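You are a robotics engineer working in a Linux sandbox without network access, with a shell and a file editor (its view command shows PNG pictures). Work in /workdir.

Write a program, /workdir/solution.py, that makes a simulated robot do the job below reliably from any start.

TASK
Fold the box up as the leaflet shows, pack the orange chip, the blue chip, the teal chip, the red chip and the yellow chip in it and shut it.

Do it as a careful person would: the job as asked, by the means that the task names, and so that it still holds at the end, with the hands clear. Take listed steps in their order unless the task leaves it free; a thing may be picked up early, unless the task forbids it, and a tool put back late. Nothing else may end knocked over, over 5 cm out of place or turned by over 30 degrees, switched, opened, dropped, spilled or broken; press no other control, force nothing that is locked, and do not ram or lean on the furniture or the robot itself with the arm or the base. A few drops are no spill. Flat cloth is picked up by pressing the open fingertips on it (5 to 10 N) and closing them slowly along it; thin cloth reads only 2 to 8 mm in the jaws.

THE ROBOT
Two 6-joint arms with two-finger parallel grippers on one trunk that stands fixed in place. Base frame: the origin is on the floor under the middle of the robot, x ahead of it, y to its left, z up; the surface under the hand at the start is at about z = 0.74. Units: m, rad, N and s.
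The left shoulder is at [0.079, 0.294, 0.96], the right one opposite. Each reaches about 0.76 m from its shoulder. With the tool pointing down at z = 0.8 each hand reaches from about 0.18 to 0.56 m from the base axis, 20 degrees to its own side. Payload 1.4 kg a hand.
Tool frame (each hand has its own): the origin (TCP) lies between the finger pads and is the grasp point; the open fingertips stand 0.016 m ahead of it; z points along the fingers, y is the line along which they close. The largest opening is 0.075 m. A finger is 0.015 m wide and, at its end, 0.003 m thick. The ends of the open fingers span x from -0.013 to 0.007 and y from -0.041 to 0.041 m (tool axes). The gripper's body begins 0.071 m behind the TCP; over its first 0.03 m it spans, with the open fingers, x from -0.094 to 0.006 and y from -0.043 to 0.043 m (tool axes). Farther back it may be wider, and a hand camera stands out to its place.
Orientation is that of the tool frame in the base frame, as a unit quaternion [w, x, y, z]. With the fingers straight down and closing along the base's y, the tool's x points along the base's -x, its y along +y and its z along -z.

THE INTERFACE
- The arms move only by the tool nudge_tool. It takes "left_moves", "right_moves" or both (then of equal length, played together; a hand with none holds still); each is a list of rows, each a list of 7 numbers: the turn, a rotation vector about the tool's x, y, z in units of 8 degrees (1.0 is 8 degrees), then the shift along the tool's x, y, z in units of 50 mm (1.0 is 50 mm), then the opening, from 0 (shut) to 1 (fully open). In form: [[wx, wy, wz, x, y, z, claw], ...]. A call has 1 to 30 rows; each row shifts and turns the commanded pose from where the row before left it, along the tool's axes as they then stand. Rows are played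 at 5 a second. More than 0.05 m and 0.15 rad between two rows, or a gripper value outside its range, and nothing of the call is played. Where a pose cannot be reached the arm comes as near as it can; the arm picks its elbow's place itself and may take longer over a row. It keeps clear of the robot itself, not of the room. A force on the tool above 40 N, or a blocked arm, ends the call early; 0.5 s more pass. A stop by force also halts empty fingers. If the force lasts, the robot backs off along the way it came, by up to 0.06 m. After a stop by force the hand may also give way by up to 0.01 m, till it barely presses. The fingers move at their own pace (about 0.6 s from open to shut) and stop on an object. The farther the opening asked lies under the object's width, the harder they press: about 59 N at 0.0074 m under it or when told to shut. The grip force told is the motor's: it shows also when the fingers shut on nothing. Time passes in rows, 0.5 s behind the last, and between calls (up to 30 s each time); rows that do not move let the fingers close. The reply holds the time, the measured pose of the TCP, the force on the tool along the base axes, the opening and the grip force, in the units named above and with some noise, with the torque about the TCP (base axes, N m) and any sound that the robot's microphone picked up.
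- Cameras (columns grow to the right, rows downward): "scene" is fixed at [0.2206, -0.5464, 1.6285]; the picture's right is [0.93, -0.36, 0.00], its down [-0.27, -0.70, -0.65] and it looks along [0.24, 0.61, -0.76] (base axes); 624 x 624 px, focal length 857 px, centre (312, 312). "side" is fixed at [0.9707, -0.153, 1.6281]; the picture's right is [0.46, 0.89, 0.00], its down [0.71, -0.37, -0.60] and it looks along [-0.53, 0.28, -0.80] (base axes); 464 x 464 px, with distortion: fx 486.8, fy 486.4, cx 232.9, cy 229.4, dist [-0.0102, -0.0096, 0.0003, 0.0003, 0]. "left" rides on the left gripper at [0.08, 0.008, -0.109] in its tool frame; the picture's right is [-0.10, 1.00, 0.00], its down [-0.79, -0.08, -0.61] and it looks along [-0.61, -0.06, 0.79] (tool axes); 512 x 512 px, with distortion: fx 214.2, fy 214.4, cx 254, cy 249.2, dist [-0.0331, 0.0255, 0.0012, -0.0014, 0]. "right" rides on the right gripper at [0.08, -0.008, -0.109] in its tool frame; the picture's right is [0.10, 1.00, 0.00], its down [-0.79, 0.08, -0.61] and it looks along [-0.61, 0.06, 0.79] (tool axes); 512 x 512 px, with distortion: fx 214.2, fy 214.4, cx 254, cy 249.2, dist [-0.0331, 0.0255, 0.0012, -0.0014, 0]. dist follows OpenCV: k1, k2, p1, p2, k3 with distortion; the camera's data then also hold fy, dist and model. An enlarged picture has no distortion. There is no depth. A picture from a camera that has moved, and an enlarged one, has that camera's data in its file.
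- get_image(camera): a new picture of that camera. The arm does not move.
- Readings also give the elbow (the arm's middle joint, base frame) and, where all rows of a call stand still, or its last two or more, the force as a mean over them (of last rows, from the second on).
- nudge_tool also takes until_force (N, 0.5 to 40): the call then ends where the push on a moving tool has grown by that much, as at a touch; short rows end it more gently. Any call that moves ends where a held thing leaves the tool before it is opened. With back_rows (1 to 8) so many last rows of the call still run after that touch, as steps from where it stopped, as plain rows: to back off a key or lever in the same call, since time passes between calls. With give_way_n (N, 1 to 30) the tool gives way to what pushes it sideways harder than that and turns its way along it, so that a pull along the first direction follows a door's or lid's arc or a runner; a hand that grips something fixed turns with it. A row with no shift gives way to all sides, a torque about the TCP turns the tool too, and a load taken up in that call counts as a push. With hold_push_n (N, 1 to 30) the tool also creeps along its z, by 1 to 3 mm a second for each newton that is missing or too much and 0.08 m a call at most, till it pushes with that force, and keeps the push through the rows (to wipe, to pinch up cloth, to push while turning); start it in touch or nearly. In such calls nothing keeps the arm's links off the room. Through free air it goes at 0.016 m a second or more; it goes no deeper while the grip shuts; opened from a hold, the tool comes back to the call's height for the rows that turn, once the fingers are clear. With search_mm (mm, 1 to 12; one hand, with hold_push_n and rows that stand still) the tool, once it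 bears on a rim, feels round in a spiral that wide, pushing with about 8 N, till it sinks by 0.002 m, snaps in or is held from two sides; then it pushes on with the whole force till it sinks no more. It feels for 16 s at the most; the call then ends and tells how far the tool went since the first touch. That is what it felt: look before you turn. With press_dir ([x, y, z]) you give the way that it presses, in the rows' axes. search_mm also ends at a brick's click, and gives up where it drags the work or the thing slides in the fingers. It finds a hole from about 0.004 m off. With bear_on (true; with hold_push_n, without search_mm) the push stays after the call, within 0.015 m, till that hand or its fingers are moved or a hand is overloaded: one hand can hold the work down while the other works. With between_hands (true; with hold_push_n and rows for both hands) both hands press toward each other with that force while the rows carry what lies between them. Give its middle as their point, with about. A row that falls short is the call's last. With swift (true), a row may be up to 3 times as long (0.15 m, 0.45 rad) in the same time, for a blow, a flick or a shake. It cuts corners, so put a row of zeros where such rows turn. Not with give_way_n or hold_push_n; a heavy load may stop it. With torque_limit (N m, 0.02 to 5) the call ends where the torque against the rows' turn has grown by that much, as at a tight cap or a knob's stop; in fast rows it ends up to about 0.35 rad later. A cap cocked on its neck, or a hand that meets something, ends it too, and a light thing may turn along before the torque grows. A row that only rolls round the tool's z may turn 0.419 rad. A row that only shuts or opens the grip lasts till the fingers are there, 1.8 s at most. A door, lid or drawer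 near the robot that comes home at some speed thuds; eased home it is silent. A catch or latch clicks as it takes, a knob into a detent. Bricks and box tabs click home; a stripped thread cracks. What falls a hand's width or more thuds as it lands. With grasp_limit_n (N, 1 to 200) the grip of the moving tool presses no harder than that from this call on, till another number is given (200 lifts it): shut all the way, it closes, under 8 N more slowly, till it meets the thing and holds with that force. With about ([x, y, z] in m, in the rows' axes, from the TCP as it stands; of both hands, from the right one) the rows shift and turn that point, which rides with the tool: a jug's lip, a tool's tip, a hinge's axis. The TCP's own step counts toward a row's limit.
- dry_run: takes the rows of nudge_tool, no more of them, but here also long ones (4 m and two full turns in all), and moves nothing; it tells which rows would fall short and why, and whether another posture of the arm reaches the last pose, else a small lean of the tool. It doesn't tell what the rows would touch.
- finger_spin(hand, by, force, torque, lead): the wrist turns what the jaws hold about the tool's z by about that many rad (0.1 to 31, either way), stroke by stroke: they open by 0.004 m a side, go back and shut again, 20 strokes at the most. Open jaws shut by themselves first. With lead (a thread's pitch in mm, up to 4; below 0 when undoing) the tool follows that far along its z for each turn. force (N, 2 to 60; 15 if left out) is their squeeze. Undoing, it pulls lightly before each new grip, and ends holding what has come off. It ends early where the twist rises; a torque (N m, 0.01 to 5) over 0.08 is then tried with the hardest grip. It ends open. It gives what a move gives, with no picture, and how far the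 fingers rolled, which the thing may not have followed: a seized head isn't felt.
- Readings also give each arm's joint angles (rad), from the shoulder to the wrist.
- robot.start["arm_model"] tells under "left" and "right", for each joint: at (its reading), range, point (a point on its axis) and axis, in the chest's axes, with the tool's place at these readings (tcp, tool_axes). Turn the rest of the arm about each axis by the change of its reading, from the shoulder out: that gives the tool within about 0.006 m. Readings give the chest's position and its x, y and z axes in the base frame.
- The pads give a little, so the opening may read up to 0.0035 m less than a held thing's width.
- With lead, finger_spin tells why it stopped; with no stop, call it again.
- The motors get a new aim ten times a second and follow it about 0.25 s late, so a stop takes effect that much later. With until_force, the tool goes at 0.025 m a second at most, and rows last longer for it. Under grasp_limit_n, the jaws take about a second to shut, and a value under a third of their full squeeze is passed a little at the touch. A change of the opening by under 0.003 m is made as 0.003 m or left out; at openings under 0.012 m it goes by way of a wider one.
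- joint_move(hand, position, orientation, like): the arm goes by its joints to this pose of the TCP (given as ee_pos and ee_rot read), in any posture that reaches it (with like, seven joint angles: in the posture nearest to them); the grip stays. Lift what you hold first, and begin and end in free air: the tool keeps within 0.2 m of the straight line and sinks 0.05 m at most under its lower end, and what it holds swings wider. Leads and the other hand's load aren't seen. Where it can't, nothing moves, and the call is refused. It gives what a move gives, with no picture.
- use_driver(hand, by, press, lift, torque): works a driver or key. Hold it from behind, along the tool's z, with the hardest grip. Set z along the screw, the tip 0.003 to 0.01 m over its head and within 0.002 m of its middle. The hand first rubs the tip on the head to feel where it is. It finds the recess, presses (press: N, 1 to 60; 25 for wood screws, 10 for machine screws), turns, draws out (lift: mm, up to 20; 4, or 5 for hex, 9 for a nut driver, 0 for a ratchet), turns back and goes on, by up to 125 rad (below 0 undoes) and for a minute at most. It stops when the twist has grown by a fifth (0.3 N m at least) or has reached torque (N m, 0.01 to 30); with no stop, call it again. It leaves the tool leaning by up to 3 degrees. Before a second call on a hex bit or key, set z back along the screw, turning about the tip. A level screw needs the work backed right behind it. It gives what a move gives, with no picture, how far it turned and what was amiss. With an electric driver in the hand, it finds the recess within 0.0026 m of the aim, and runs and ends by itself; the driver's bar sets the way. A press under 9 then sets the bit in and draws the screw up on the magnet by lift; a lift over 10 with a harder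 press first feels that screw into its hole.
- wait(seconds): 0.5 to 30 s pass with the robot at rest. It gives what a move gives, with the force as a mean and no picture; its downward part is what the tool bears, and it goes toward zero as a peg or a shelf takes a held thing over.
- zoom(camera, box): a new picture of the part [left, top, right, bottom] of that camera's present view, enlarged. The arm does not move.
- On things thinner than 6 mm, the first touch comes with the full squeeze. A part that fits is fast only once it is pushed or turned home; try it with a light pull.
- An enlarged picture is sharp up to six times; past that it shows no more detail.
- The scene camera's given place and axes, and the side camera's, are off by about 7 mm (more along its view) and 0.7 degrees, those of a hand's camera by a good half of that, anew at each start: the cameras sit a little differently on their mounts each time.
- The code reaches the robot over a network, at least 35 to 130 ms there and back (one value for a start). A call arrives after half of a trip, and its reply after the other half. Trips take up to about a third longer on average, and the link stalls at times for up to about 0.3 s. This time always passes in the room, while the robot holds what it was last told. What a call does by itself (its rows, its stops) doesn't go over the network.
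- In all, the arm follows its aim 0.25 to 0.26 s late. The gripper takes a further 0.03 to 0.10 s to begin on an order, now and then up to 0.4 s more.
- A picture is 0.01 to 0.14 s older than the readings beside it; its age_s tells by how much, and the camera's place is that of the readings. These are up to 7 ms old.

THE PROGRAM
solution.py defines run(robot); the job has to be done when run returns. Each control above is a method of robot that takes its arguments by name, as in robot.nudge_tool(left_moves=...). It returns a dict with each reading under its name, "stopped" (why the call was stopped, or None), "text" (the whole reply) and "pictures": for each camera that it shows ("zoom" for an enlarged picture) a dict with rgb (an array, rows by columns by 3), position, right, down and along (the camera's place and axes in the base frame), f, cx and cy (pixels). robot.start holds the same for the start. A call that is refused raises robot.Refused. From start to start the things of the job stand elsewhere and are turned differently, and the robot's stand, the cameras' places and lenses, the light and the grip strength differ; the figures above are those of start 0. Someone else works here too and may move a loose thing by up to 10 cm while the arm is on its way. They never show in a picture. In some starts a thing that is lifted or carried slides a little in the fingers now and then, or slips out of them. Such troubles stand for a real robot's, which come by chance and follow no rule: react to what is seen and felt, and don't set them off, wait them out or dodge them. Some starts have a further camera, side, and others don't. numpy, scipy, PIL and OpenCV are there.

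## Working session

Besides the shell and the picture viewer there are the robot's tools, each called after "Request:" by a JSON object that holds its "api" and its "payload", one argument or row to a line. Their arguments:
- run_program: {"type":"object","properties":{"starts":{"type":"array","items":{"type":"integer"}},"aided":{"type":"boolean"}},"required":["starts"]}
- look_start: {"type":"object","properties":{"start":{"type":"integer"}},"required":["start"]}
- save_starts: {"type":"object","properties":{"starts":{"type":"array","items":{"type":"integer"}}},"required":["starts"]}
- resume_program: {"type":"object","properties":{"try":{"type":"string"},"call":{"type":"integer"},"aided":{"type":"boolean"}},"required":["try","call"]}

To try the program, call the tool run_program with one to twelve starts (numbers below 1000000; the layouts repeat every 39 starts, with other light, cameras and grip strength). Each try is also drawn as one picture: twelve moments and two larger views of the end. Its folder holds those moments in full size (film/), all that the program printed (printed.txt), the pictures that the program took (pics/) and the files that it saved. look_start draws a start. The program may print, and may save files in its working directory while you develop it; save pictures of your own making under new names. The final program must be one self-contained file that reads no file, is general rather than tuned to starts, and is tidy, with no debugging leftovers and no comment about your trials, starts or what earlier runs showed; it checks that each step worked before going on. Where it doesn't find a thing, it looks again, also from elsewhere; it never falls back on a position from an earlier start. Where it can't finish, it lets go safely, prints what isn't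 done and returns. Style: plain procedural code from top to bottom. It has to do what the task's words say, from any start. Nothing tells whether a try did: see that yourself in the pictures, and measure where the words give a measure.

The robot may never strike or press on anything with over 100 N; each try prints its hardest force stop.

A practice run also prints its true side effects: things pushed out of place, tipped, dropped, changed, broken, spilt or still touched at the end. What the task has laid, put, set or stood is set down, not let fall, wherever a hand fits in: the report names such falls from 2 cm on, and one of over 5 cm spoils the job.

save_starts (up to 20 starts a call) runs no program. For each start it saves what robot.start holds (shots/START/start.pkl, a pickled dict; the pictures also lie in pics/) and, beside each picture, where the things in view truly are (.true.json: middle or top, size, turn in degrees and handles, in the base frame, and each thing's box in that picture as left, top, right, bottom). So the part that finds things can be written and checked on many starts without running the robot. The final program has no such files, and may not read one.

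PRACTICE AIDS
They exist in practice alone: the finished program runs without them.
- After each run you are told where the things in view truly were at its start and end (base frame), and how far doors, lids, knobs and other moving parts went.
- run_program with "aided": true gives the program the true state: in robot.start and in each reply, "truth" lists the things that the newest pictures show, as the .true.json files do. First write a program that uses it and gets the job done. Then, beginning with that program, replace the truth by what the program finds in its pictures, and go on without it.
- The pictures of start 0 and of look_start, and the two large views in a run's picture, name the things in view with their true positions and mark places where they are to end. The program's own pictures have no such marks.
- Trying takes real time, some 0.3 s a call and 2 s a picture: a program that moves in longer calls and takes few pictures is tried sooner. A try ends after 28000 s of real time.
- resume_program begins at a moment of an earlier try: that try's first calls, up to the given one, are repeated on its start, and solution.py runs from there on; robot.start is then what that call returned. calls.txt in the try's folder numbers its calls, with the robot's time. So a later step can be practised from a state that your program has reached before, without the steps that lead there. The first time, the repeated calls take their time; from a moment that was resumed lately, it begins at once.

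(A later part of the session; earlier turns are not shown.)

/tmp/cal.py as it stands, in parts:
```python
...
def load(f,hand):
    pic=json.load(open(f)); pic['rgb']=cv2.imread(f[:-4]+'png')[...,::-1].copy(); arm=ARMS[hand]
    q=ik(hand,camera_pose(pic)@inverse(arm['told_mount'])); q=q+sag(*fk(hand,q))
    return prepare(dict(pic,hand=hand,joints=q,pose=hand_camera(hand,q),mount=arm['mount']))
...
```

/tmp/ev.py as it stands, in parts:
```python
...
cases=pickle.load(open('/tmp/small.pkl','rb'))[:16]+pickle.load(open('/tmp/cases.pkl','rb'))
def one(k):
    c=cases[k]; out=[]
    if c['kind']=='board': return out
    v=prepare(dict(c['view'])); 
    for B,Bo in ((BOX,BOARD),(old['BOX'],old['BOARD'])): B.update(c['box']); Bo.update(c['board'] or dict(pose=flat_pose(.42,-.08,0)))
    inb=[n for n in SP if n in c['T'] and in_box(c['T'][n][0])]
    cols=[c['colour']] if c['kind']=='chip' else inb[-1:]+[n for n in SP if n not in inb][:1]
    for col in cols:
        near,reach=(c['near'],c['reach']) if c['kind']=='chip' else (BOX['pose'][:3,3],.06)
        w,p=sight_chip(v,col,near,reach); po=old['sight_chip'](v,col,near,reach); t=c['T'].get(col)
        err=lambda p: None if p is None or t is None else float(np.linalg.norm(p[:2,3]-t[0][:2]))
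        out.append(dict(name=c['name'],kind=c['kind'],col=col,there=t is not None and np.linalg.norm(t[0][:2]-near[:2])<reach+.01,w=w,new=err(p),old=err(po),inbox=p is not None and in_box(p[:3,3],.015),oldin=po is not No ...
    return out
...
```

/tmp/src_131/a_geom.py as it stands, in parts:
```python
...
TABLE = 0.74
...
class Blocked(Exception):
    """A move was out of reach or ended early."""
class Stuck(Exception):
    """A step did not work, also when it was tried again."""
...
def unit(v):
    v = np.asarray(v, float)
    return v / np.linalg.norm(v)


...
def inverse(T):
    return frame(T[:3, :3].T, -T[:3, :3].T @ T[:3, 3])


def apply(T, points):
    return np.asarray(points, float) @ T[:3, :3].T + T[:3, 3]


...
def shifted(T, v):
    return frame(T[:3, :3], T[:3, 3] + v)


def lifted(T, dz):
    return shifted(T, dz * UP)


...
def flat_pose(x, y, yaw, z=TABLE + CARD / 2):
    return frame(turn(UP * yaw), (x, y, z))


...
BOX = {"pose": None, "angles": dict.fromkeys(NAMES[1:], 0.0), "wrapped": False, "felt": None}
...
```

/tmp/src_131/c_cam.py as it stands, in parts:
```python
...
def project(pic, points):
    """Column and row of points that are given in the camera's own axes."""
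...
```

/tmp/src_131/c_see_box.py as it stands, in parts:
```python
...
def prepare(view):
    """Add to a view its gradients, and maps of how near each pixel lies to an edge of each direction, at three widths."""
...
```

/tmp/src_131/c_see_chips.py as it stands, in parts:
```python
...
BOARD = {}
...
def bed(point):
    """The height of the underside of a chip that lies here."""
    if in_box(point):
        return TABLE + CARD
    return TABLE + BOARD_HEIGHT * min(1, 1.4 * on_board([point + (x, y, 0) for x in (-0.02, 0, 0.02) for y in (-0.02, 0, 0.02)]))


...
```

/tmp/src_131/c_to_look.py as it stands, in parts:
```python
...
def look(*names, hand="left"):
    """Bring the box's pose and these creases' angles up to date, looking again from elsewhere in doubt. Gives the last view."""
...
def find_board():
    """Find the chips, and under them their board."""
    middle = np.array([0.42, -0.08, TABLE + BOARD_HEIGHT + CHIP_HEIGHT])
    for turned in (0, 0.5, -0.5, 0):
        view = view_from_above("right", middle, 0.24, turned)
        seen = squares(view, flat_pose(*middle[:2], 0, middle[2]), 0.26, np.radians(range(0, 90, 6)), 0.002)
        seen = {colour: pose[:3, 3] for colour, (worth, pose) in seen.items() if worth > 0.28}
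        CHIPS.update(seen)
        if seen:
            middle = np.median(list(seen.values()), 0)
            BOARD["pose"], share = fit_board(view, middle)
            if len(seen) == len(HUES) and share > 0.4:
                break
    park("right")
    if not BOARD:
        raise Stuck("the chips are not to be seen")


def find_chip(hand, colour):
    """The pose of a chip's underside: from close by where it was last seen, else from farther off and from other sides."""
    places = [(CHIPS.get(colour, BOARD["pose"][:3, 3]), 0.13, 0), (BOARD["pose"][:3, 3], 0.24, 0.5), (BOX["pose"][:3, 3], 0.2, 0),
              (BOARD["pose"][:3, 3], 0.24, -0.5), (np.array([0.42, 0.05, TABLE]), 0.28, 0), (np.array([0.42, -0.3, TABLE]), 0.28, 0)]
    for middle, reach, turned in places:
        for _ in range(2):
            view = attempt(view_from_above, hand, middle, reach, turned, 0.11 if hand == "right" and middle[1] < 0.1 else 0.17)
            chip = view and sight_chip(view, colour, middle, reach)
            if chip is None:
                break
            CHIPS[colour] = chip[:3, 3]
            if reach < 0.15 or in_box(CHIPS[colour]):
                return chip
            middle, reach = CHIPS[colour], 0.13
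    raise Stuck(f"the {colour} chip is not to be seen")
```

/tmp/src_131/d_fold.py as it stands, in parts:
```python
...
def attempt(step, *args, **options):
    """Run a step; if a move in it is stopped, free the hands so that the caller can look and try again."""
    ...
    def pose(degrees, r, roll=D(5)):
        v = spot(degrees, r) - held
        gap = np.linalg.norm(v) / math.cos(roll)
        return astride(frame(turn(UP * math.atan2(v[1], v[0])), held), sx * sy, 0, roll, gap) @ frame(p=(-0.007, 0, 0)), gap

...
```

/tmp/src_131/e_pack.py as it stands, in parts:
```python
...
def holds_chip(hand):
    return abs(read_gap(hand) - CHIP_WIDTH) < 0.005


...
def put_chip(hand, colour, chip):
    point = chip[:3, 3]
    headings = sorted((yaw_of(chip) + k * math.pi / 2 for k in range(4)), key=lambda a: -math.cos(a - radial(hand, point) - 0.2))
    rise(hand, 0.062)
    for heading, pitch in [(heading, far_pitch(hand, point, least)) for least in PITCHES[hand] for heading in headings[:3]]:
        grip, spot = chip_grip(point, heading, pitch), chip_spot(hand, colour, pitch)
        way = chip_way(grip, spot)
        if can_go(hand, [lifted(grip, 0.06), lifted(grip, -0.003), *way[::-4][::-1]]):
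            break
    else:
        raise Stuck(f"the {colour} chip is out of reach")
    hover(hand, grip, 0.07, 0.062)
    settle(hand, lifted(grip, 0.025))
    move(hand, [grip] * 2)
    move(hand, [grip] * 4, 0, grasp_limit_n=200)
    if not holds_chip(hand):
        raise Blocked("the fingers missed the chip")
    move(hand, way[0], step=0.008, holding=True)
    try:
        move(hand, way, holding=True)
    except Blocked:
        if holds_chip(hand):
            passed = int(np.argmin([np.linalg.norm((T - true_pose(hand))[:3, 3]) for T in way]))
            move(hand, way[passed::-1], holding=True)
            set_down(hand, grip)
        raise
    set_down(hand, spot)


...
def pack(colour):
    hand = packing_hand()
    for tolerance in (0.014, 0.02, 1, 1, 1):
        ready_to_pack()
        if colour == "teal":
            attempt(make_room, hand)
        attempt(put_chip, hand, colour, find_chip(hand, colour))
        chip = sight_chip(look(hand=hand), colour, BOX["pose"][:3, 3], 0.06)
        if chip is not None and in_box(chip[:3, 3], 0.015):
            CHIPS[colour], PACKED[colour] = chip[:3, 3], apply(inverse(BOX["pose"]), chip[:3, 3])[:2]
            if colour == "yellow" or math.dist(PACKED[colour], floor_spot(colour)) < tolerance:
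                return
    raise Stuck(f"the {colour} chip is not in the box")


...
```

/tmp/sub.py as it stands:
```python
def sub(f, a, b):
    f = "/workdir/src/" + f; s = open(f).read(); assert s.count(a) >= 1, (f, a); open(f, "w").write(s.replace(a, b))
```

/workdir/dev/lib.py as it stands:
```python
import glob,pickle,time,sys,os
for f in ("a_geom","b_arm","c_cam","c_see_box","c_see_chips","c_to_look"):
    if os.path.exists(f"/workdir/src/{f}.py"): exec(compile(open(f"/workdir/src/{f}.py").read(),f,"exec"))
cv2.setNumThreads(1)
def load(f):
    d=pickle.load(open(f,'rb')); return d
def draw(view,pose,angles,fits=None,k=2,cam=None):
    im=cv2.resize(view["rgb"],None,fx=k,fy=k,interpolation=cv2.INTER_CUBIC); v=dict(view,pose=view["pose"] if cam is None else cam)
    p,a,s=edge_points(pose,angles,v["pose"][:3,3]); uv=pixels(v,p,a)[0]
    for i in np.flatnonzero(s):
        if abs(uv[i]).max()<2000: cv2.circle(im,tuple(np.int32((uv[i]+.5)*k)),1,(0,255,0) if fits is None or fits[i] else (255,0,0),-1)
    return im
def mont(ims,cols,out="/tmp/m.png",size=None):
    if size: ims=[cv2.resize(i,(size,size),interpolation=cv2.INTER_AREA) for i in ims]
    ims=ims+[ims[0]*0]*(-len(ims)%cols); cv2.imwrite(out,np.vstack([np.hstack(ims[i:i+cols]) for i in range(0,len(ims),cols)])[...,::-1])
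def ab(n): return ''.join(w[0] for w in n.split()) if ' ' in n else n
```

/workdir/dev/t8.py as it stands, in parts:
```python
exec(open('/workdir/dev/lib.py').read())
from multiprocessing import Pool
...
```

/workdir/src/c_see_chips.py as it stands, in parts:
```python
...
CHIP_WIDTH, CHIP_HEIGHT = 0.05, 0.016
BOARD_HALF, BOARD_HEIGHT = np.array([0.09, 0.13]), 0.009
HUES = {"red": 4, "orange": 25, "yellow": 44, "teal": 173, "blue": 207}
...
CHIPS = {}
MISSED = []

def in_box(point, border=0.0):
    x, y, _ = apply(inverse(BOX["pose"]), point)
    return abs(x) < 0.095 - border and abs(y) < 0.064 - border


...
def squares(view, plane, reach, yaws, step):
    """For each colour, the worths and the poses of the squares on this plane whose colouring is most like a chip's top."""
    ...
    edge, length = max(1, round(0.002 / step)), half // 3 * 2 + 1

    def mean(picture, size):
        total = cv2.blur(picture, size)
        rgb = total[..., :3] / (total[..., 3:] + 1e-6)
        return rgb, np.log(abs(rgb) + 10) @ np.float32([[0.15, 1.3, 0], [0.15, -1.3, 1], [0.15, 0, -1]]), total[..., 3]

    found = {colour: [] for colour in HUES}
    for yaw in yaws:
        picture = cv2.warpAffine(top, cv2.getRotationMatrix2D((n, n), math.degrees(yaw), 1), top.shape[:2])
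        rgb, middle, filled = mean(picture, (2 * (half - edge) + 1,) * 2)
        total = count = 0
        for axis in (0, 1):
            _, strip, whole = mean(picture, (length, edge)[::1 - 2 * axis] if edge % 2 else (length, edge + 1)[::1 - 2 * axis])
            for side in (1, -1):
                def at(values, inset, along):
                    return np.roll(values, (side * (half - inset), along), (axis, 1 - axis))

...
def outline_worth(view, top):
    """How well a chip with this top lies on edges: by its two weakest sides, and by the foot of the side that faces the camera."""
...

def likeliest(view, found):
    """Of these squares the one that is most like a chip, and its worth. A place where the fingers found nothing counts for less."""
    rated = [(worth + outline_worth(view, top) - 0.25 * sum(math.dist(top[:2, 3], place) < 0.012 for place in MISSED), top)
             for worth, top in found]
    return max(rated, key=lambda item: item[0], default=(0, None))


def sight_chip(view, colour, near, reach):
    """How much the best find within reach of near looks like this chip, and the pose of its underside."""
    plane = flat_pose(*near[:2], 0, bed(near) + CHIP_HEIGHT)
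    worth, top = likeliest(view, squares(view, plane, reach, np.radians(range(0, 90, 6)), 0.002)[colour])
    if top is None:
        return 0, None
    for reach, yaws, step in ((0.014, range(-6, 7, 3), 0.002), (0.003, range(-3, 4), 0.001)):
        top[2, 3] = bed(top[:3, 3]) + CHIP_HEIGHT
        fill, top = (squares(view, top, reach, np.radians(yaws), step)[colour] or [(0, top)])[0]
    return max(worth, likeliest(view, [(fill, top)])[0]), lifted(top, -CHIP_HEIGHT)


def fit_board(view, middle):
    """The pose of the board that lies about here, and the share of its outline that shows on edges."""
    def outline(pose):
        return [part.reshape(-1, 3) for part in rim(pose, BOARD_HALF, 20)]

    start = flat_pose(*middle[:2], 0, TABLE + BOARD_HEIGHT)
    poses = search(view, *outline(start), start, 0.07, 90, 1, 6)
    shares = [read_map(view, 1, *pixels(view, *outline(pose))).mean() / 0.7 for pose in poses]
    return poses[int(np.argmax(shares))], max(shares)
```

```bash
cd /workdir; python3 - <<'E'
s=open('/tmp/ev.py').read()
s=s.replace("def one(k):","""for c in cases:
    v=c['view']; R=v['pose'][:3,:3]; e=v['pose'][:3,3]; ray=R@unit(((256-v['cx'])/v['f'],(230-v['cy'])/v['f'],1)); aim=e+ray*(0.765-e[2])/ray[2]
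    c['near'],c['reach']=(aim,.15 if e[2]<1.02 else .24)
def one(k):""")
open('/tmp/ev.py','w').write(s)
E
time python3 /tmp/ev.py; cat > /tmp/ev2.py <<'E'
import pickle,numpy as np
res=pickle.load(open('/tmp/ev.pkl','rb'))
f=lambda x:'  -  ' if x is None else '%5.1f'%(x*1000)
def show(r): print('  ',r['name'],r['col'],'there' if r['there'] else 'absent','w %.2f'%r['w'],'new',f(r['new']),'old',f(r['old']),r['inbox'],r['oldin'])
for kind in('chip','look'):
    R=[r for r in res if r['kind']==kind]
    good=[r for r in R if r['new'] is not None and r['new']<.016]; bad=[r for r in R if r['new'] is not None and r['new']>=.016]
    print(kind,len(R),'good',len(good),'old good',sum(r['old'] is not None and r['old']<.016 for r in R),'old bad',sum(r['old'] is not None and r['old']>=.016 for r in R),'diff',np.percentile([r['diff'] for r in good if r['diff'] is not None],[50,90,99,100]).round(4))
    print(' lowest good'); [show(r) for r in sorted(good,key=lambda r:r['w'])[:14]]
    print(' highest bad'); [show(r) for r in sorted(bad,key=lambda r:-r['w'])[:14]]
    print(' lost'); [show(r) for r in R if r['old'] is not None and r['old']<.016 and r not in good]
print('special'); [show(r) for r in res if r['name'][:3] in('353','358')]
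E
python3 /tmp/ev2.py
```

```text
554
chip 247 good 228 old good 221 old bad 9 diff [0.     0.     0.2325 0.2771]
 lowest good
   112_53/0918 red there w 0.49 new   3.5 old   3.5 False False
   129_304/0770 orange there w 0.55 new   2.2 old   2.2 False False
   129_304/0757 orange there w 0.60 new   1.6 old   1.6 False False
   129_304/0744 orange there w 0.71 new   1.8 old 110.4 False False
   358/985 yellow there w 0.75 new   4.5 old   -   False False
   358/933 yellow there w 0.88 new   2.8 old   -   False False
   358/913 yellow there w 0.89 new   3.9 old 281.0 False False
   128_234/0798 orange there w 0.97 new   8.8 old   8.8 False False
   128_213/0938 yellow there w 0.98 new   7.6 old   7.6 False False
   358/982 yellow there w 1.03 new   5.8 old   -   False False
   358/976 yellow there w 1.04 new   4.0 old 279.1 False False
   358/957 yellow there w 1.08 new   4.0 old 274.9 False False
   123_71/0777 blue there w 1.10 new   6.2 old   6.2 False False
   353/865 orange there w 1.19 new   0.9 old   0.9 False False
 highest bad
   123_74/0977 yellow absent w 0.68 new 513.9 old   -   False False
   358/988 yellow there w 0.60 new  76.5 old   -   False False
   353/896 orange absent w 0.53 new 178.2 old 178.2 False False
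   353/882 orange there w 0.44 new 200.3 old 200.6 False False
   123_75/0705 orange absent w 0.40 new 137.3 old 204.4 False False
   123_74/0974 yellow there w 0.38 new 389.9 old   -   False False
   123_75/0718 orange absent w 0.36 new 165.7 old   -   False False
   130_323/0971 yellow absent w 0.34 new 244.9 old   -   False False
   123_74/0962 yellow there w 0.29 new 418.7 old   -   False False
   358/973 yellow absent w 0.14 new 294.0 old   -   False False
   358/960 yellow absent w 0.13 new 341.0 old 341.0 False False
   353/909 orange absent w 0.12 new 127.8 old 161.1 False False
   358/954 yellow absent w 0.12 new 340.3 old   -   False False
   123_74/0965 yellow absent w 0.05 new 482.2 old   -   False False
 lost
look 307 good 163 old good 163 old bad 3 diff [0. 0. 0. 0.]
 lowest good
   128_258/0910 red there w 0.60 new   4.5 old   4.5 True True
   123_72/0834 yellow there w 0.71 new   2.3 old   2.3 True True
   129_291/0933 red there w 0.72 new   1.9 old   1.9 True True
   112_59/0855 blue there w 0.74 new   1.1 old   1.1 True True
   112_62/0964 orange there w 0.75 new   4.8 old   4.8 True True
   124_100/0952 yellow there w 0.78 new   1.3 old   1.3 True True
   130_313/0976 red there w 0.80 new   4.0 old   4.0 True True
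   128_263/0877 yellow there w 0.80 new   1.1 old   1.1 True True
   112_62/0948 orange there w 0.82 new   4.1 old   4.1 True True
   112_63/0859 yellow there w 0.82 new   3.5 old   3.5 True True
   130_313/0996 yellow there w 0.83 new   3.2 old   3.2 True True
   130_334/0924 yellow there w 0.85 new   1.7 old   1.7 True True
   128_258/0930 yellow there w 0.87 new   2.6 old   2.6 True True
   130_316/0845 red there w 0.87 new   4.9 old   4.9 True True
 highest bad
   124_101/0768 orange absent w 0.10 new 264.4 old 265.3 False False
   123_101/0813 orange absent w 0.09 new 482.3 old   -   False False
   128_260/0711 orange absent w 0.08 new  83.5 old   -   False False
   128_260/0727 orange absent w 0.08 new  85.1 old   -   False False
   123_75/0715 orange absent w 0.00 new 324.3 old   -   False False
   123_101/0784 orange absent w -0.02 new 292.3 old   -   False False
   123_101/0769 orange absent w -0.02 new 295.8 old 311.3 False False
   123_101/0828 orange absent w -0.04 new 289.5 old   -   False False
   123_101/0798 orange absent w -0.05 new 291.5 old 306.9 False False
   128_263/0769 orange absent w -0.10 new 249.1 old   -   False False
   128_258/0823 orange absent w -0.18 new 216.5 old   -   False False
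   128_213/0830 orange absent w -0.24 new  77.5 old   -   False False
 lost
special
   358/913 yellow there w 0.89 new   3.9 old 281.0 False False
   358/933 yellow there w 0.88 new   2.8 old   -   False False
   358/954 yellow absent w 0.12 new 340.3 old   -   False False
   358/957 yellow there w 1.08 new   4.0 old 274.9 False False
   358/960 yellow absent w 0.13 new 341.0 old 341.0 False False
   358/973 yellow absent w 0.14 new 294.0 old   -   False False
   358/976 yellow there w 1.04 new   4.0 old 279.1 False False
   358/982 yellow there w 1.03 new   5.8 old   -   False False
   358/985 yellow there w 0.75 new   4.5 old   -   False False
   358/988 yellow there w 0.60 new  76.5 old   -   False False
   353/882 orange there w 0.44 new 200.3 old 200.6 False False
   353/896 orange absent w 0.53 new 178.2 old 178.2 False False
   353/909 orange absent w 0.12 new 127.8 old 161.1 False False
   353/865 orange there w 1.19 new   0.9 old   0.9 False False
real	3m31.738s
user	6m51.450s
sys	0m5.213s
```

```bash
cd /workdir; cat > /tmp/ev3.py <<'E'
exec(open('/workdir/dev/lib.py').read())
cases=pickle.load(open('/tmp/small.pkl','rb'))
ims=[]
for name in ('353/882','353/896','353/909','123_74/0977','358/988','129_304/0770'):
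    c=next(c for c in cases if c['name']==name); v=prepare(dict(c['view'])); BOX.update(c['box']); BOARD.update(c['board']); col=c['colour']
    L=squares(v,flat_pose(*c['near'][:2],0,bed(c['near'])+.016),c['reach'],np.radians(range(0,90,6)),.002)[col]; im=v['rgb'].copy()
    for k,(w,p) in enumerate(L):
        o=outline_worth(v,p); print(name,k,p[:3,3].round(3),'%.2f %.2f'%(w,w+o))
        uv=project(v,apply(inverse(v['pose']),rim(p,(.025,.025),10)[0])).reshape(-1,2)
        for q in uv: cv2.circle(im,tuple(np.int32(q)),1,(0,255,0),-1)
        cv2.putText(im,'%d %.2f'%(k,w+o),tuple(np.int32(uv.mean(0))),0,.5,(0,0,255),1)
    print(c['T'].get(col)); ims.append(im)
mont(ims,3)
E
python3 /tmp/ev3.py
```

```text
353/882 0 [ 0.294 -0.162  0.765] 0.38 0.44
353/882 1 [0.274 0.038 0.765] 0.30 0.22
353/882 2 [ 0.189 -0.1    0.765] 0.29 0.37
353/882 3 [ 0.236 -0.014  0.765] 0.29 -0.08
(array([0.27496333, 0.03584938, 0.754     ]), -1.533130139238196, 0)
353/896 0 [ 0.246 -0.14   0.757] 0.39 0.53
353/896 1 [ 0.446 -0.125  0.757] 0.33 -0.11
353/896 2 [ 0.441 -0.07   0.757] 0.29 0.08
353/896 3 [ 0.443 -0.086  0.757] 0.28 0.05
(array([0.27496333, 0.03584938, 0.754     ]), -1.533130139238196, 0)
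353/909 0 [ 0.246 -0.139  0.759] 0.39 0.11
353/909 1 [ 0.237 -0.017  0.759] 0.39 0.12
353/909 2 [ 0.189 -0.109  0.759] 0.34 0.08
353/909 3 [ 0.187 -0.065  0.759] 0.30 -0.04
(array([0.27496333, 0.03584938, 0.754     ]), -1.533130139238196, 0)
123_74/0977 0 [ 0.732 -0.236  0.756] 0.16 0.68
123_74/0977 1 [ 0.683 -0.197  0.756] 0.16 0.29
123_74/0977 2 [ 0.574 -0.204  0.756] 0.13 -0.06
123_74/0977 3 [ 0.708 -0.189  0.756] 0.12 -0.10
(array([0.38057606, 0.16019183, 0.768     ]), -2.0904780379096595, 90)
358/988 0 [ 0.344 -0.13   0.756] 0.34 0.60
358/988 1 [ 0.306 -0.079  0.756] 0.29 0.14
358/988 2 [ 0.364 -0.048  0.756] 0.25 -0.15
358/988 3 [ 0.37  -0.026  0.756] 0.25 -0.14
(array([ 0.33746511, -0.12578195,  0.757     ]), 1.766708359186904, 0)
129_304/0770 0 [ 0.35  -0.083  0.762] 0.38 0.55
129_304/0770 1 [ 0.359 -0.196  0.762] 0.37 0.50
129_304/0770 2 [ 0.295 -0.167  0.762] 0.29 0.07
129_304/0770 3 [ 0.297 -0.195  0.762] 0.28 0.12
(array([ 0.35123152, -0.08451935,  0.757     ]), -1.2413419697319796, 0)
```

View /tmp/m.png

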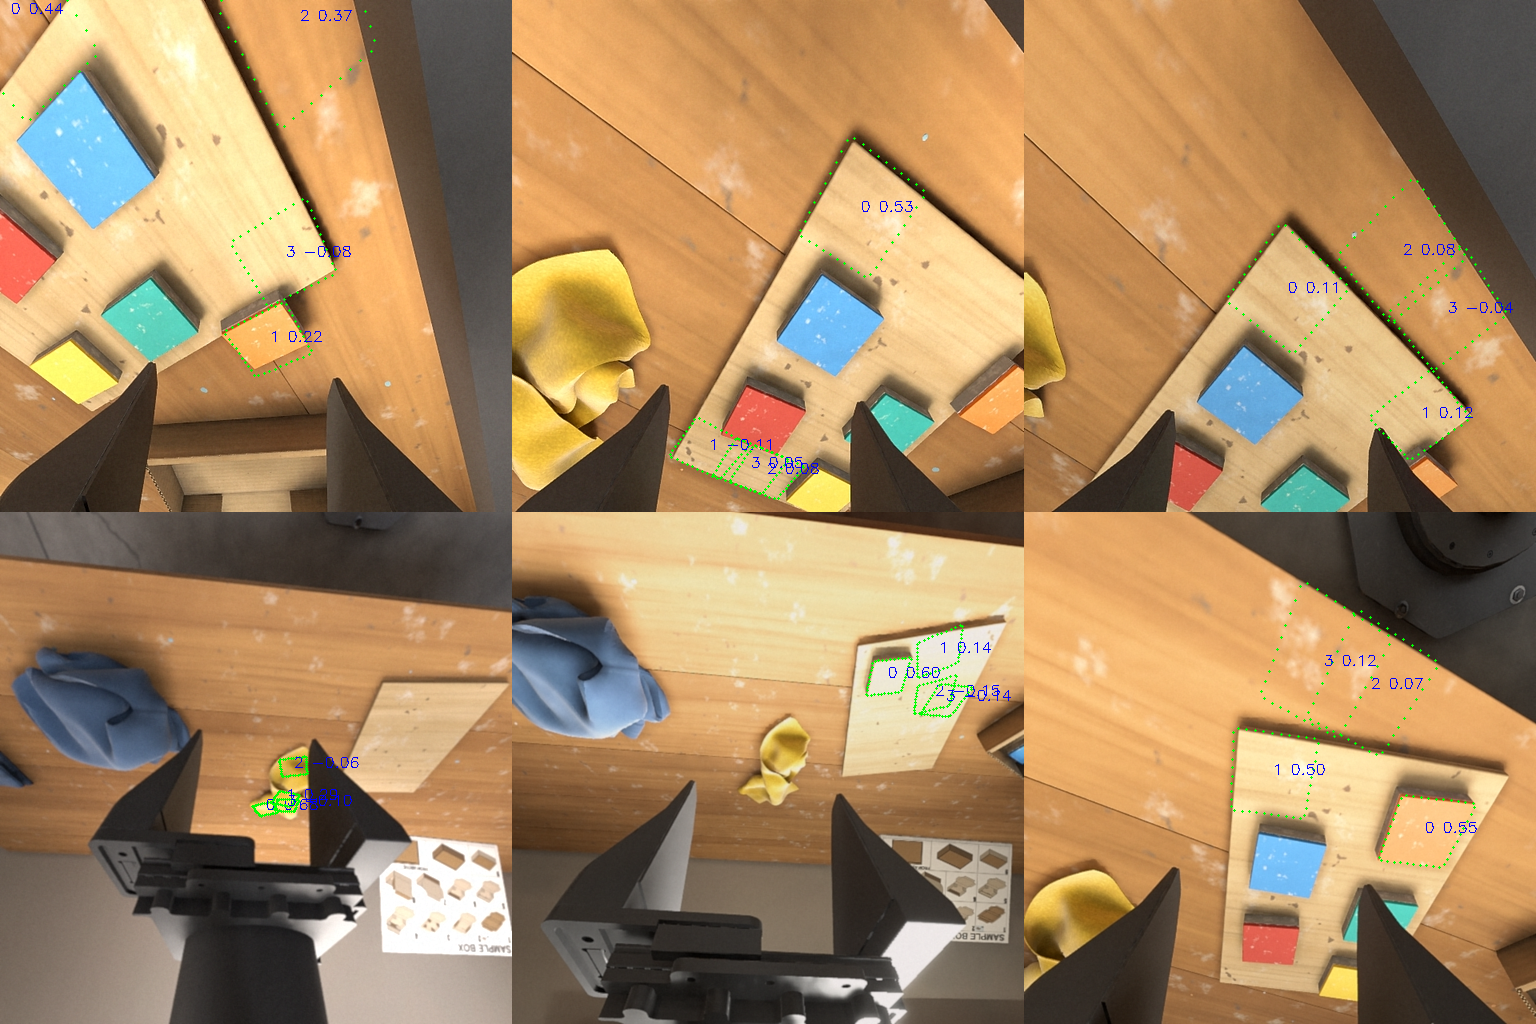

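```bash
cd /workdir; cat > /tmp/e2.py <<'E'
exec(open('/tmp/sub.py').read())
f='/workdir/src/c_see_chips.py'
s=open(f).read()
new='''def sight_chip(view, colour, near, reach):
    """How much the best find within reach of near looks like this chip, and the pose of its underside.

    Bare wood can pass for orange and cloth for yellow, so a place where the fingers found nothing counts for less."""
    finds = [(0, None)]
    for _, top in squares(view, flat_pose(*near[:2], 0, bed(near) + CHIP_HEIGHT), reach, range(0, 90, 6), 0.002)[colour]:
        for within, yaws, step in ((0.014, range(-6, 7, 3), 0.002), (0.004, range(-3, 4), 0.001)):
            ray = top[:3, 3] - view["pose"][:3, 3]
            top = shifted(top, ray * (bed(top[:3, 3]) + CHIP_HEIGHT - top[2, 3]) / ray[2])
            worth, top = next((found for found in squares(view, top, within, yaws, step)[colour]
                               if np.linalg.norm((found[1] - top)[:2, 3]) < within + 0.006), (0, top))
        if worth > {"orange": 0.24, "yellow": 0.24, "red": 0.2}.get(colour, 0.12):
            misses = sum(math.dist(top[:2, 3], place) < 0.015 for place in MISSED)
            finds.append((worth + outline_worth(view, top) - 0.25 * misses, lifted(top, -CHIP_HEIGHT)))
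    return max(finds, key=lambda find: find[0])


'''
s=s[:s.index("def likeliest")]+new+s[s.index("def fit_board"):]
s=s.replace("    for yaw in yaws:\n","    for yaw in np.radians(yaws):\n")
open(f,'w').write(s)
f='/workdir/src/c_to_look.py'
sub(f,'''        seen = squares(view, flat_pose(*middle[:2], 0, middle[2]), 0.26, np.radians(range(0, 90, 6)), 0.002)
        seen = {colour: pose[:3, 3] for colour, (worth, pose) in seen.items() if worth > 0.28}
''','''        seen = {}
        for colour, found in squares(view, flat_pose(*middle[:2], 0, middle[2]), 0.26, range(0, 90, 6), 0.002).items():
            rated = [(worth + outline_worth(view, top), *top[:3, 3]) for worth, top in found if worth > 0.24]
            if rated and max(rated)[0] > 0.55:
                seen[colour] = np.array(max(rated)[1:])
''')
s=open(f).read()
s=s[:s.index("    for middle, reach, turned in places:")]+'''    finds = []
    for middle, reach, turned in places:
        for _ in range(2):
            view = attempt(view_from_above, hand, middle, reach, turned, 0.11 if hand == "right" and middle[1] < 0.1 else 0.17)
            worth, chip = sight_chip(view, colour, middle, reach) if view else (0, None)
            if worth < 0.25:
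                break
            if reach < 0.15 or in_box(chip[:3, 3]):
                finds.append((worth, chip))
                break
            middle, reach = chip[:3, 3], 0.13
        if finds and finds[-1][0] > 0.65:
            break
    if not finds:
        raise Stuck(f"the {colour} chip is not to be seen")
    chip = max(finds, key=lambda find: find[0])[1]
    CHIPS[colour] = chip[:3, 3]
    return chip
'''
s=s.replace('"""The pose of a chip\'s underside: from close by where it was last seen, else from farther off and from other sides."""','"""The pose of a chip\'s underside: from close by where it was last seen, and in doubt from farther off and from other sides."""')
open(f,'w').write(s)
f='/workdir/src/e_pack.py'
sub(f,'''    if not holds_chip(hand):
        raise Blocked("the fingers missed the chip")''','''    if not holds_chip(hand):
        MISSED.append(point[:2])
        raise Blocked("the fingers missed the chip")''')
sub(f,'''        chip = sight_chip(look(hand=hand), colour, BOX["pose"][:3, 3], 0.06)
        if chip is not None and in_box(chip[:3, 3], 0.015):''','''        worth, chip = sight_chip(look(hand=hand), colour, BOX["pose"][:3, 3], 0.06)
        if worth > 0.3 and in_box(chip[:3, 3], 0.015):''')
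E
python3 /tmp/e2.py; tail -c 300 /tmp/src_131/c_to_look.py | od -c | tail -3; grep -n "sight_chip\|squares(" src/*.py; time python3 /tmp/ev.py;  python3 /tmp/ev2.py
```

```text
0000420   r   }       c   h   i   p       i   s       n   o   t       t
0000440   o       b   e       s   e   e   n   "   )  \n
0000454
src/c_see_chips.py:64:def squares(view, plane, reach, yaws, step):
src/c_see_chips.py:114:def sight_chip(view, colour, near, reach):
src/c_see_chips.py:119:    for _, top in squares(view, flat_pose(*near[:2], 0, bed(near) + CHIP_HEIGHT), reach, range(0, 90, 6), 0.002)[colour]:
src/c_see_chips.py:123:            worth, top = next((found for found in squares(view, top, within, yaws, step)[colour]
src/c_to_look.py:46:    x = least_squares(lambda x: np.r_[errors(x).ravel() * 0.3, x], np.zeros(31), max_nfev=6).x
src/c_to_look.py:47:    return np.linalg.norm(errors(least_squares(robust, x, max_nfev=12).x), axis=1)
src/c_to_look.py:120:        seen = squares(view, flat_pose(*middle[:2], 0, middle[2]), 0.26, np.radians(range(0, 90, 6)), 0.002)
src/c_to_look.py:140:            chip = view and sight_chip(view, colour, middle, reach)
src/e_pack.py:111:        chip = sight_chip(look(hand=hand), colour, BOX["pose"][:3, 3], 0.06)
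src/z_dev.py:58:_sight_chip = sight_chip
src/z_dev.py:59:def sight_chip(view, colour, near, reach):
src/z_dev.py:60:    c = _sight_chip(view, colour, near, reach); t = DEV.get(colour + " chip")
554
chip 247 good 229 old good 221 old bad 9 diff [0.     0.0004 0.2326 0.2771]
 lowest good
   112_53/0918 red there w 0.38 new   4.4 old   3.5 False False
   129_304/0744 orange there w 0.51 new   1.7 old 110.4 False False
   358/988 yellow there w 0.54 new   8.0 old   -   False False
   129_304/0770 orange there w 0.55 new   1.8 old   2.2 False False
   358/985 yellow there w 0.70 new   3.8 old   -   False False
   358/933 yellow there w 0.78 new   2.8 old   -   False False
   358/913 yellow there w 0.84 new   3.9 old 281.0 False False
   129_304/0757 orange there w 0.90 new   1.3 old   1.6 False False
   128_213/0938 yellow there w 0.95 new   7.9 old   7.6 False False
   358/982 yellow there w 0.97 new   5.8 old   -   False False
   128_234/0798 orange there w 0.97 new   8.8 old   8.8 False False
   358/976 yellow there w 1.03 new   4.0 old 279.1 False False
   123_71/0777 blue there w 1.04 new   6.2 old   6.2 False False
   353/865 orange there w 1.06 new   0.9 old   0.9 False False
 highest bad
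   353/909 orange absent w 0.57 new 175.9 old 161.1 False False
   353/896 orange absent w 0.53 new 178.2 old 178.2 False False
   353/882 orange there w 0.43 new 161.0 old 200.6 False False
   123_75/0705 orange absent w 0.40 new 137.3 old 204.4 False False
   358/960 yellow absent w 0.11 new 341.0 old 341.0 False False
   358/973 yellow absent w 0.09 new 328.3 old   -   False False
   123_75/0718 orange absent w 0.05 new 186.9 old   -   False False
 lost
look 307 good 163 old good 163 old bad 3 diff [0.     0.     0.0001 0.0005]
 lowest good
   128_258/0930 yellow there w 0.40 new   2.6 old   2.6 True True
   128_258/0910 red there w 0.60 new   4.5 old   4.5 True True
   123_72/0834 yellow there w 0.60 new   2.3 old   2.3 True True
   129_291/0933 red there w 0.72 new   1.9 old   1.9 True True
   112_59/0855 blue there w 0.72 new   1.1 old   1.1 True True
   112_62/0964 orange there w 0.75 new   4.8 old   4.8 True True
   124_100/0952 yellow there w 0.78 new   1.3 old   1.3 True True
   130_313/0976 red there w 0.80 new   4.0 old   4.0 True True
   130_294/0953 yellow there w 0.80 new   3.6 old   3.6 True True
   112_63/0859 yellow there w 0.80 new   3.5 old   3.5 True True
   112_59/0834 orange there w 0.81 new   2.1 old   2.1 True True
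   112_63/0838 red there w 0.81 new   4.6 old   4.6 True True
   112_62/0948 orange there w 0.82 new   4.1 old   4.1 True True
   130_313/0996 yellow there w 0.82 new   3.2 old   3.2 True True
 highest bad
   123_101/0828 orange absent w 0.20 new 342.7 old   -   False False
   123_101/0813 orange absent w 0.19 new 343.5 old   -   False False
   123_101/0784 orange absent w 0.16 new 346.4 old   -   False False
   123_101/0798 orange absent w 0.14 new 482.6 old 306.9 False False
   123_101/0769 orange absent w 0.14 new 349.4 old 311.3 False False
 lost
special
   358/913 yellow there w 0.84 new   3.9 old 281.0 False False
   358/933 yellow there w 0.78 new   2.8 old   -   False False
   358/954 yellow absent w 0.00 new   -   old   -   False False
   358/957 yellow there w 1.08 new   4.0 old 274.9 False False
   358/960 yellow absent w 0.11 new 341.0 old 341.0 False False
   358/973 yellow absent w 0.09 new 328.3 old   -   False False
   358/976 yellow there w 1.03 new   4.0 old 279.1 False False
   358/982 yellow there w 0.97 new   5.8 old   -   False False
   358/985 yellow there w 0.70 new   3.8 old   -   False False
   358/988 yellow there w 0.54 new   8.0 old   -   False False
   353/882 orange there w 0.43 new 161.0 old 200.6 False False
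   353/896 orange absent w 0.53 new 178.2 old 178.2 False False
   353/909 orange absent w 0.57 new 175.9 old 161.1 False False
   353/865 orange there w 1.06 new   0.9 old   0.9 False FalseTraceback (most recent call last):
  File "/tmp/e2.py", line 26, in <module>
    sub(f,'''        seen = squares(view, flat_pose(*middle[:2], 0, middle[2]), 0.26, np.radians(range(0, 90, 6)), 0.002)
    ~~~^^^^^^^^^^^^^^^^^^^^^^^^^^^^^^^^^^^^^^^^^^^^^^^^^^^^^^^^^^^^^^^^^^^^^^^^^^^^^^^^^^^^^^^^^^^^^^^^^^^^^^^^^^^^^^^^^^
            seen = {colour: pose[:3, 3] for colour, (worth, pose) in seen.items() if worth > 0.28}
            ^^^^^^^^^^^^^^^^^^^^^^^^^^^^^^^^^^^^^^^^^^^^^^^^^^^^^^^^^^^^^^^^^^^^^^^^^^^^^^^^^^^^^^
    ...<4 lines>...
                    seen[colour] = np.array(max(rated)[1:])
                    ^^^^^^^^^^^^^^^^^^^^^^^^^^^^^^^^^^^^^^^
    ''')
    ^^^^
  File "<string>", line 2, in sub
FileNotFoundError: [Errno 2] No such file or directory: '/workdir/src//workdir/src/c_to_look.py'

real	4m3.965s
user	7m54.926s
sys	0m3.984s
```

```bash
cd /workdir; python3 - <<'E'
s=open('/tmp/e2.py').read()
s="exec(open('/tmp/sub.py').read())\n"+s[s.index("f='/workdir/src/c_to_look.py'"):].replace("sub(f,","sub(f.split('/')[-1],")
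exec(s)
sub('c_see_chips.py','''    Bare wood can pass for orange and cloth for yellow, so a place where the fingers found nothing counts for less."""''','''    Bare wood can pass for orange or yellow, so the board's corners and places where the fingers found nothing count for less."""''')
sub('c_see_chips.py','''            misses = sum(math.dist(top[:2, 3], place) < 0.015 for place in MISSED)
            finds.append((worth + outline_worth(view, top) - 0.25 * misses, lifted(top, -CHIP_HEIGHT)))''','''            behind = apply(inverse(BOARD["pose"]), top[:3, 3] - ray * CHIP_HEIGHT / ray[2])[:2]
            doubts = (math.dist(abs(behind), BOARD_HALF - 0.027) < 0.012) + sum(math.dist(top[:2, 3], place) < 0.015 for place in MISSED)
            finds.append((worth + outline_worth(view, top) - 0.25 * doubts, lifted(top, -CHIP_HEIGHT)))''')
E
cat > /tmp/ev3.py <<'E'
exec(open('/workdir/dev/lib.py').read())
exec(open('/workdir/src/c_see_chips.py').read().replace("    return max(finds,","    print([(round(float(w),2),p[:2,3].round(3)) for w,p in finds[1:]])\n    return max(finds,"))
cases=pickle.load(open('/tmp/small.pkl','rb'))
for name in ('353/882','353/896','353/909','358/988','129_304/0770','129_304/0757'):
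    c=next(c for c in cases if c['name']==name); v=prepare(dict(c['view'])); BOX.update(c['box']); BOARD.update(c['board']); col=c['colour']; print(name,c['T'][col][0].round(3))
    t=time.time(); sight_chip(v,col,c['near'],c['reach']); print(time.time()-t)
E
python3 /tmp/ev3.py; diff /tmp/src_131/c_to_look.py src/c_to_look.py;  diff /tmp/src_131/e_pack.py src/e_pack.py
```

```text
353/882 [0.275 0.036 0.754]
[(0.4, array([ 0.3  , -0.163])), (0.32, array([0.276, 0.04 ])), (0.43, array([ 0.189, -0.1  ])), (-0.34, array([ 0.238, -0.016]))]
0.7739791870117188
353/896 [0.275 0.036 0.754]
[(0.28, array([ 0.247, -0.14 ]))]
0.7219204902648926
353/909 [0.275 0.036 0.754]
[(0.32, array([ 0.246, -0.138])), (-0.16, array([ 0.236, -0.023])), (0.04, array([ 0.188, -0.108])), (0.04, array([ 0.186, -0.057]))]
0.7170543670654297
358/988 [ 0.337 -0.126  0.757]
[(0.54, array([ 0.34 , -0.133]))]
1.1941654682159424
129_304/0770 [ 0.351 -0.085  0.757]
[(0.55, array([ 0.35 , -0.085])), (0.13, array([ 0.358, -0.194])), (0.14, array([ 0.297, -0.194]))]
0.7356672286987305
129_304/0757 [ 0.351 -0.085  0.757]
[(0.9, array([ 0.35 , -0.084])), (0.1, array([ 0.358, -0.194]))]
0.7240982055664062
120,121c120,124
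<         seen = squares(view, flat_pose(*middle[:2], 0, middle[2]), 0.26, np.radians(range(0, 90, 6)), 0.002)
<         seen = {colour: pose[:3, 3] for colour, (worth, pose) in seen.items() if worth > 0.28}
---
>         seen = {}
>         for colour, found in squares(view, flat_pose(*middle[:2], 0, middle[2]), 0.26, range(0, 90, 6), 0.002).items():
>             rated = [(worth + outline_worth(view, top), *top[:3, 3]) for worth, top in found if worth > 0.24]
>             if rated and max(rated)[0] > 0.55:
>                 seen[colour] = np.array(max(rated)[1:])
134c137
<     """The pose of a chip's underside: from close by where it was last seen, else from farther off and from other sides."""
---
>     """The pose of a chip's underside: from close by where it was last seen, and in doubt from farther off and from other sides."""
136a140
>     finds = []
140,141c144,145
<             chip = view and sight_chip(view, colour, middle, reach)
<             if chip is None:
---
>             worth, chip = sight_chip(view, colour, middle, reach) if view else (0, None)
>             if worth < 0.25:
143,147c147,157
<             CHIPS[colour] = chip[:3, 3]
<             if reach < 0.15 or in_box(CHIPS[colour]):
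<                 return chip
<             middle, reach = CHIPS[colour], 0.13
<     raise Stuck(f"the {colour} chip is not to be seen")
---
>             if reach < 0.15 or in_box(chip[:3, 3]):
>                 finds.append((worth, chip))
>                 break
>             middle, reach = chip[:3, 3], 0.13
>         if finds and finds[-1][0] > 0.65:
>             break
>     if not finds:
>         raise Stuck(f"the {colour} chip is not to be seen")
>     chip = max(finds, key=lambda find: find[0])[1]
>     CHIPS[colour] = chip[:3, 3]
>     return chip
80a81
>         MISSED.append(point[:2])
111,112c112,113
<         chip = sight_chip(look(hand=hand), colour, BOX["pose"][:3, 3], 0.06)
<         if chip is not None and in_box(chip[:3, 3], 0.015):
---
>         worth, chip = sight_chip(look(hand=hand), colour, BOX["pose"][:3, 3], 0.06)
>         if worth > 0.3 and in_box(chip[:3, 3], 0.015):
```

```bash
cd /workdir; python3 - <<'E'
exec(open('/tmp/sub.py').read())
sub('e_pack.py',"        MISSED.append(point[:2])\n","")
sub('e_pack.py','''    point = chip[:3, 3]
    headings''','''    point = chip[:3, 3]
    if not in_box(point):
        TRIED.append(point[:2])
    headings''')
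sub('e_pack.py','raise Stuck(f"the {colour} chip is out of reach")','raise Blocked(f"the {colour} chip is out of reach")')
sub('c_see_chips.py',"MISSED = []","TRIED = []")
sub('c_see_chips.py',"for place in MISSED","for place in TRIED")
sub('c_see_chips.py',"so the board's corners and places where the fingers found nothing count for less.","so the board's corners and the places that were tried already count for less.")
E
cat > /tmp/ev4.py <<'E'
exec(open('/workdir/dev/lib.py').read())
from multiprocessing import Pool
old={}; 
for f in ("a_geom","b_arm","c_cam","c_see_box","c_see_chips"): exec(open(f'/tmp/src_131/{f}.py').read(),old)
cases=[c for c in pickle.load(open('/tmp/small.pkl','rb')) if c['kind']=='board']
def one(c):
    v=prepare(dict(c['view'])); BOX.update(c['box']); old['BOX'].update(c['box']); middle=np.array([0.42, -0.08, TABLE + BOARD_HEIGHT + CHIP_HEIGHT]); seen={}
    for colour, found in squares(v, flat_pose(*middle[:2], 0, middle[2]), 0.26, range(0, 90, 6), 0.002).items():
        rated = [(worth + outline_worth(v, top), *top[:3, 3]) for worth, top in found if worth > 0.24]
        if rated and max(rated)[0] > 0.55: seen[colour] = np.array(max(rated)[1:])
    so={k:p[:3,3] for k,(w,p) in old['squares'](v, flat_pose(*middle[:2], 0, middle[2]), 0.26, np.radians(range(0, 90, 6)), 0.002).items() if w>.28}
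    d=lambda s:''.join('-' if k not in s else 'o' if np.linalg.norm(s[k][:2]-c['T'][k][0][:2])<.02 else 'X' for k in HUES)
    b,sh=fit_board(v,np.median(list(seen.values()),0)) if seen else (np.eye(4),0); bo,sho=old['fit_board'](v,np.median(list(so.values()),0)) if so else (np.eye(4),0)
    return c['name'],d(seen),d(so),round(float(sh),2),round(float(sho),2),round(float(np.linalg.norm((b-bo)[:2,3])),3)
with Pool(2) as p: R=p.map(one,cases,2)
print(len(R)); [print(r) for r in R if r[1]!='ooooo' or r[2]!='ooooo' or r[5]>.003]
E
time python3 /tmp/ev4.py
```

```text
52
('358/118', 'ooooo', 'o--oo', 0.77, 0.77, 0.001)
('358/122', 'ooooo', 'ooXoo', 0.73, 0.71, 0.001)
('112_60/0102', 'o-oo-', 'o-oo-', 0.46, 0.46, 0.0)
('123_99/0102', 'o-oo-', 'o-oo-', 0.45, 0.45, 0.0)
('124_105/0101', 'oo-oo', 'oo-oo', 0.55, 0.55, 0.0)
('124_74/0101', 'ooooo', 'oo--o', 0.62, 0.65, 0.003)
('129_287/0105', 'oo-oo', 'oo-oo', 0.72, 0.72, 0.0)
('129_287/0108', 'oo-oo', 'oo-oo', 0.73, 0.73, 0.0)
('129_304/0098', 'o-ooo', 'oXooo', 0.68, 0.74, 0.001)
('129_309/0101', 'ooooo', 'oooo-', 0.46, 0.49, 0.002)
('130_294/0102', 'o-oo-', 'o-oo-', 0.44, 0.44, 0.0)
('130_323/0102', 'ooooo', 'ooXoo', 0.72, 0.77, 0.003)
('130_339/0101', 'oo-oo', 'oo-oo', 0.48, 0.48, 0.0)
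real	1m14.773s
user	2m23.148s
sys	0m3.157s
```

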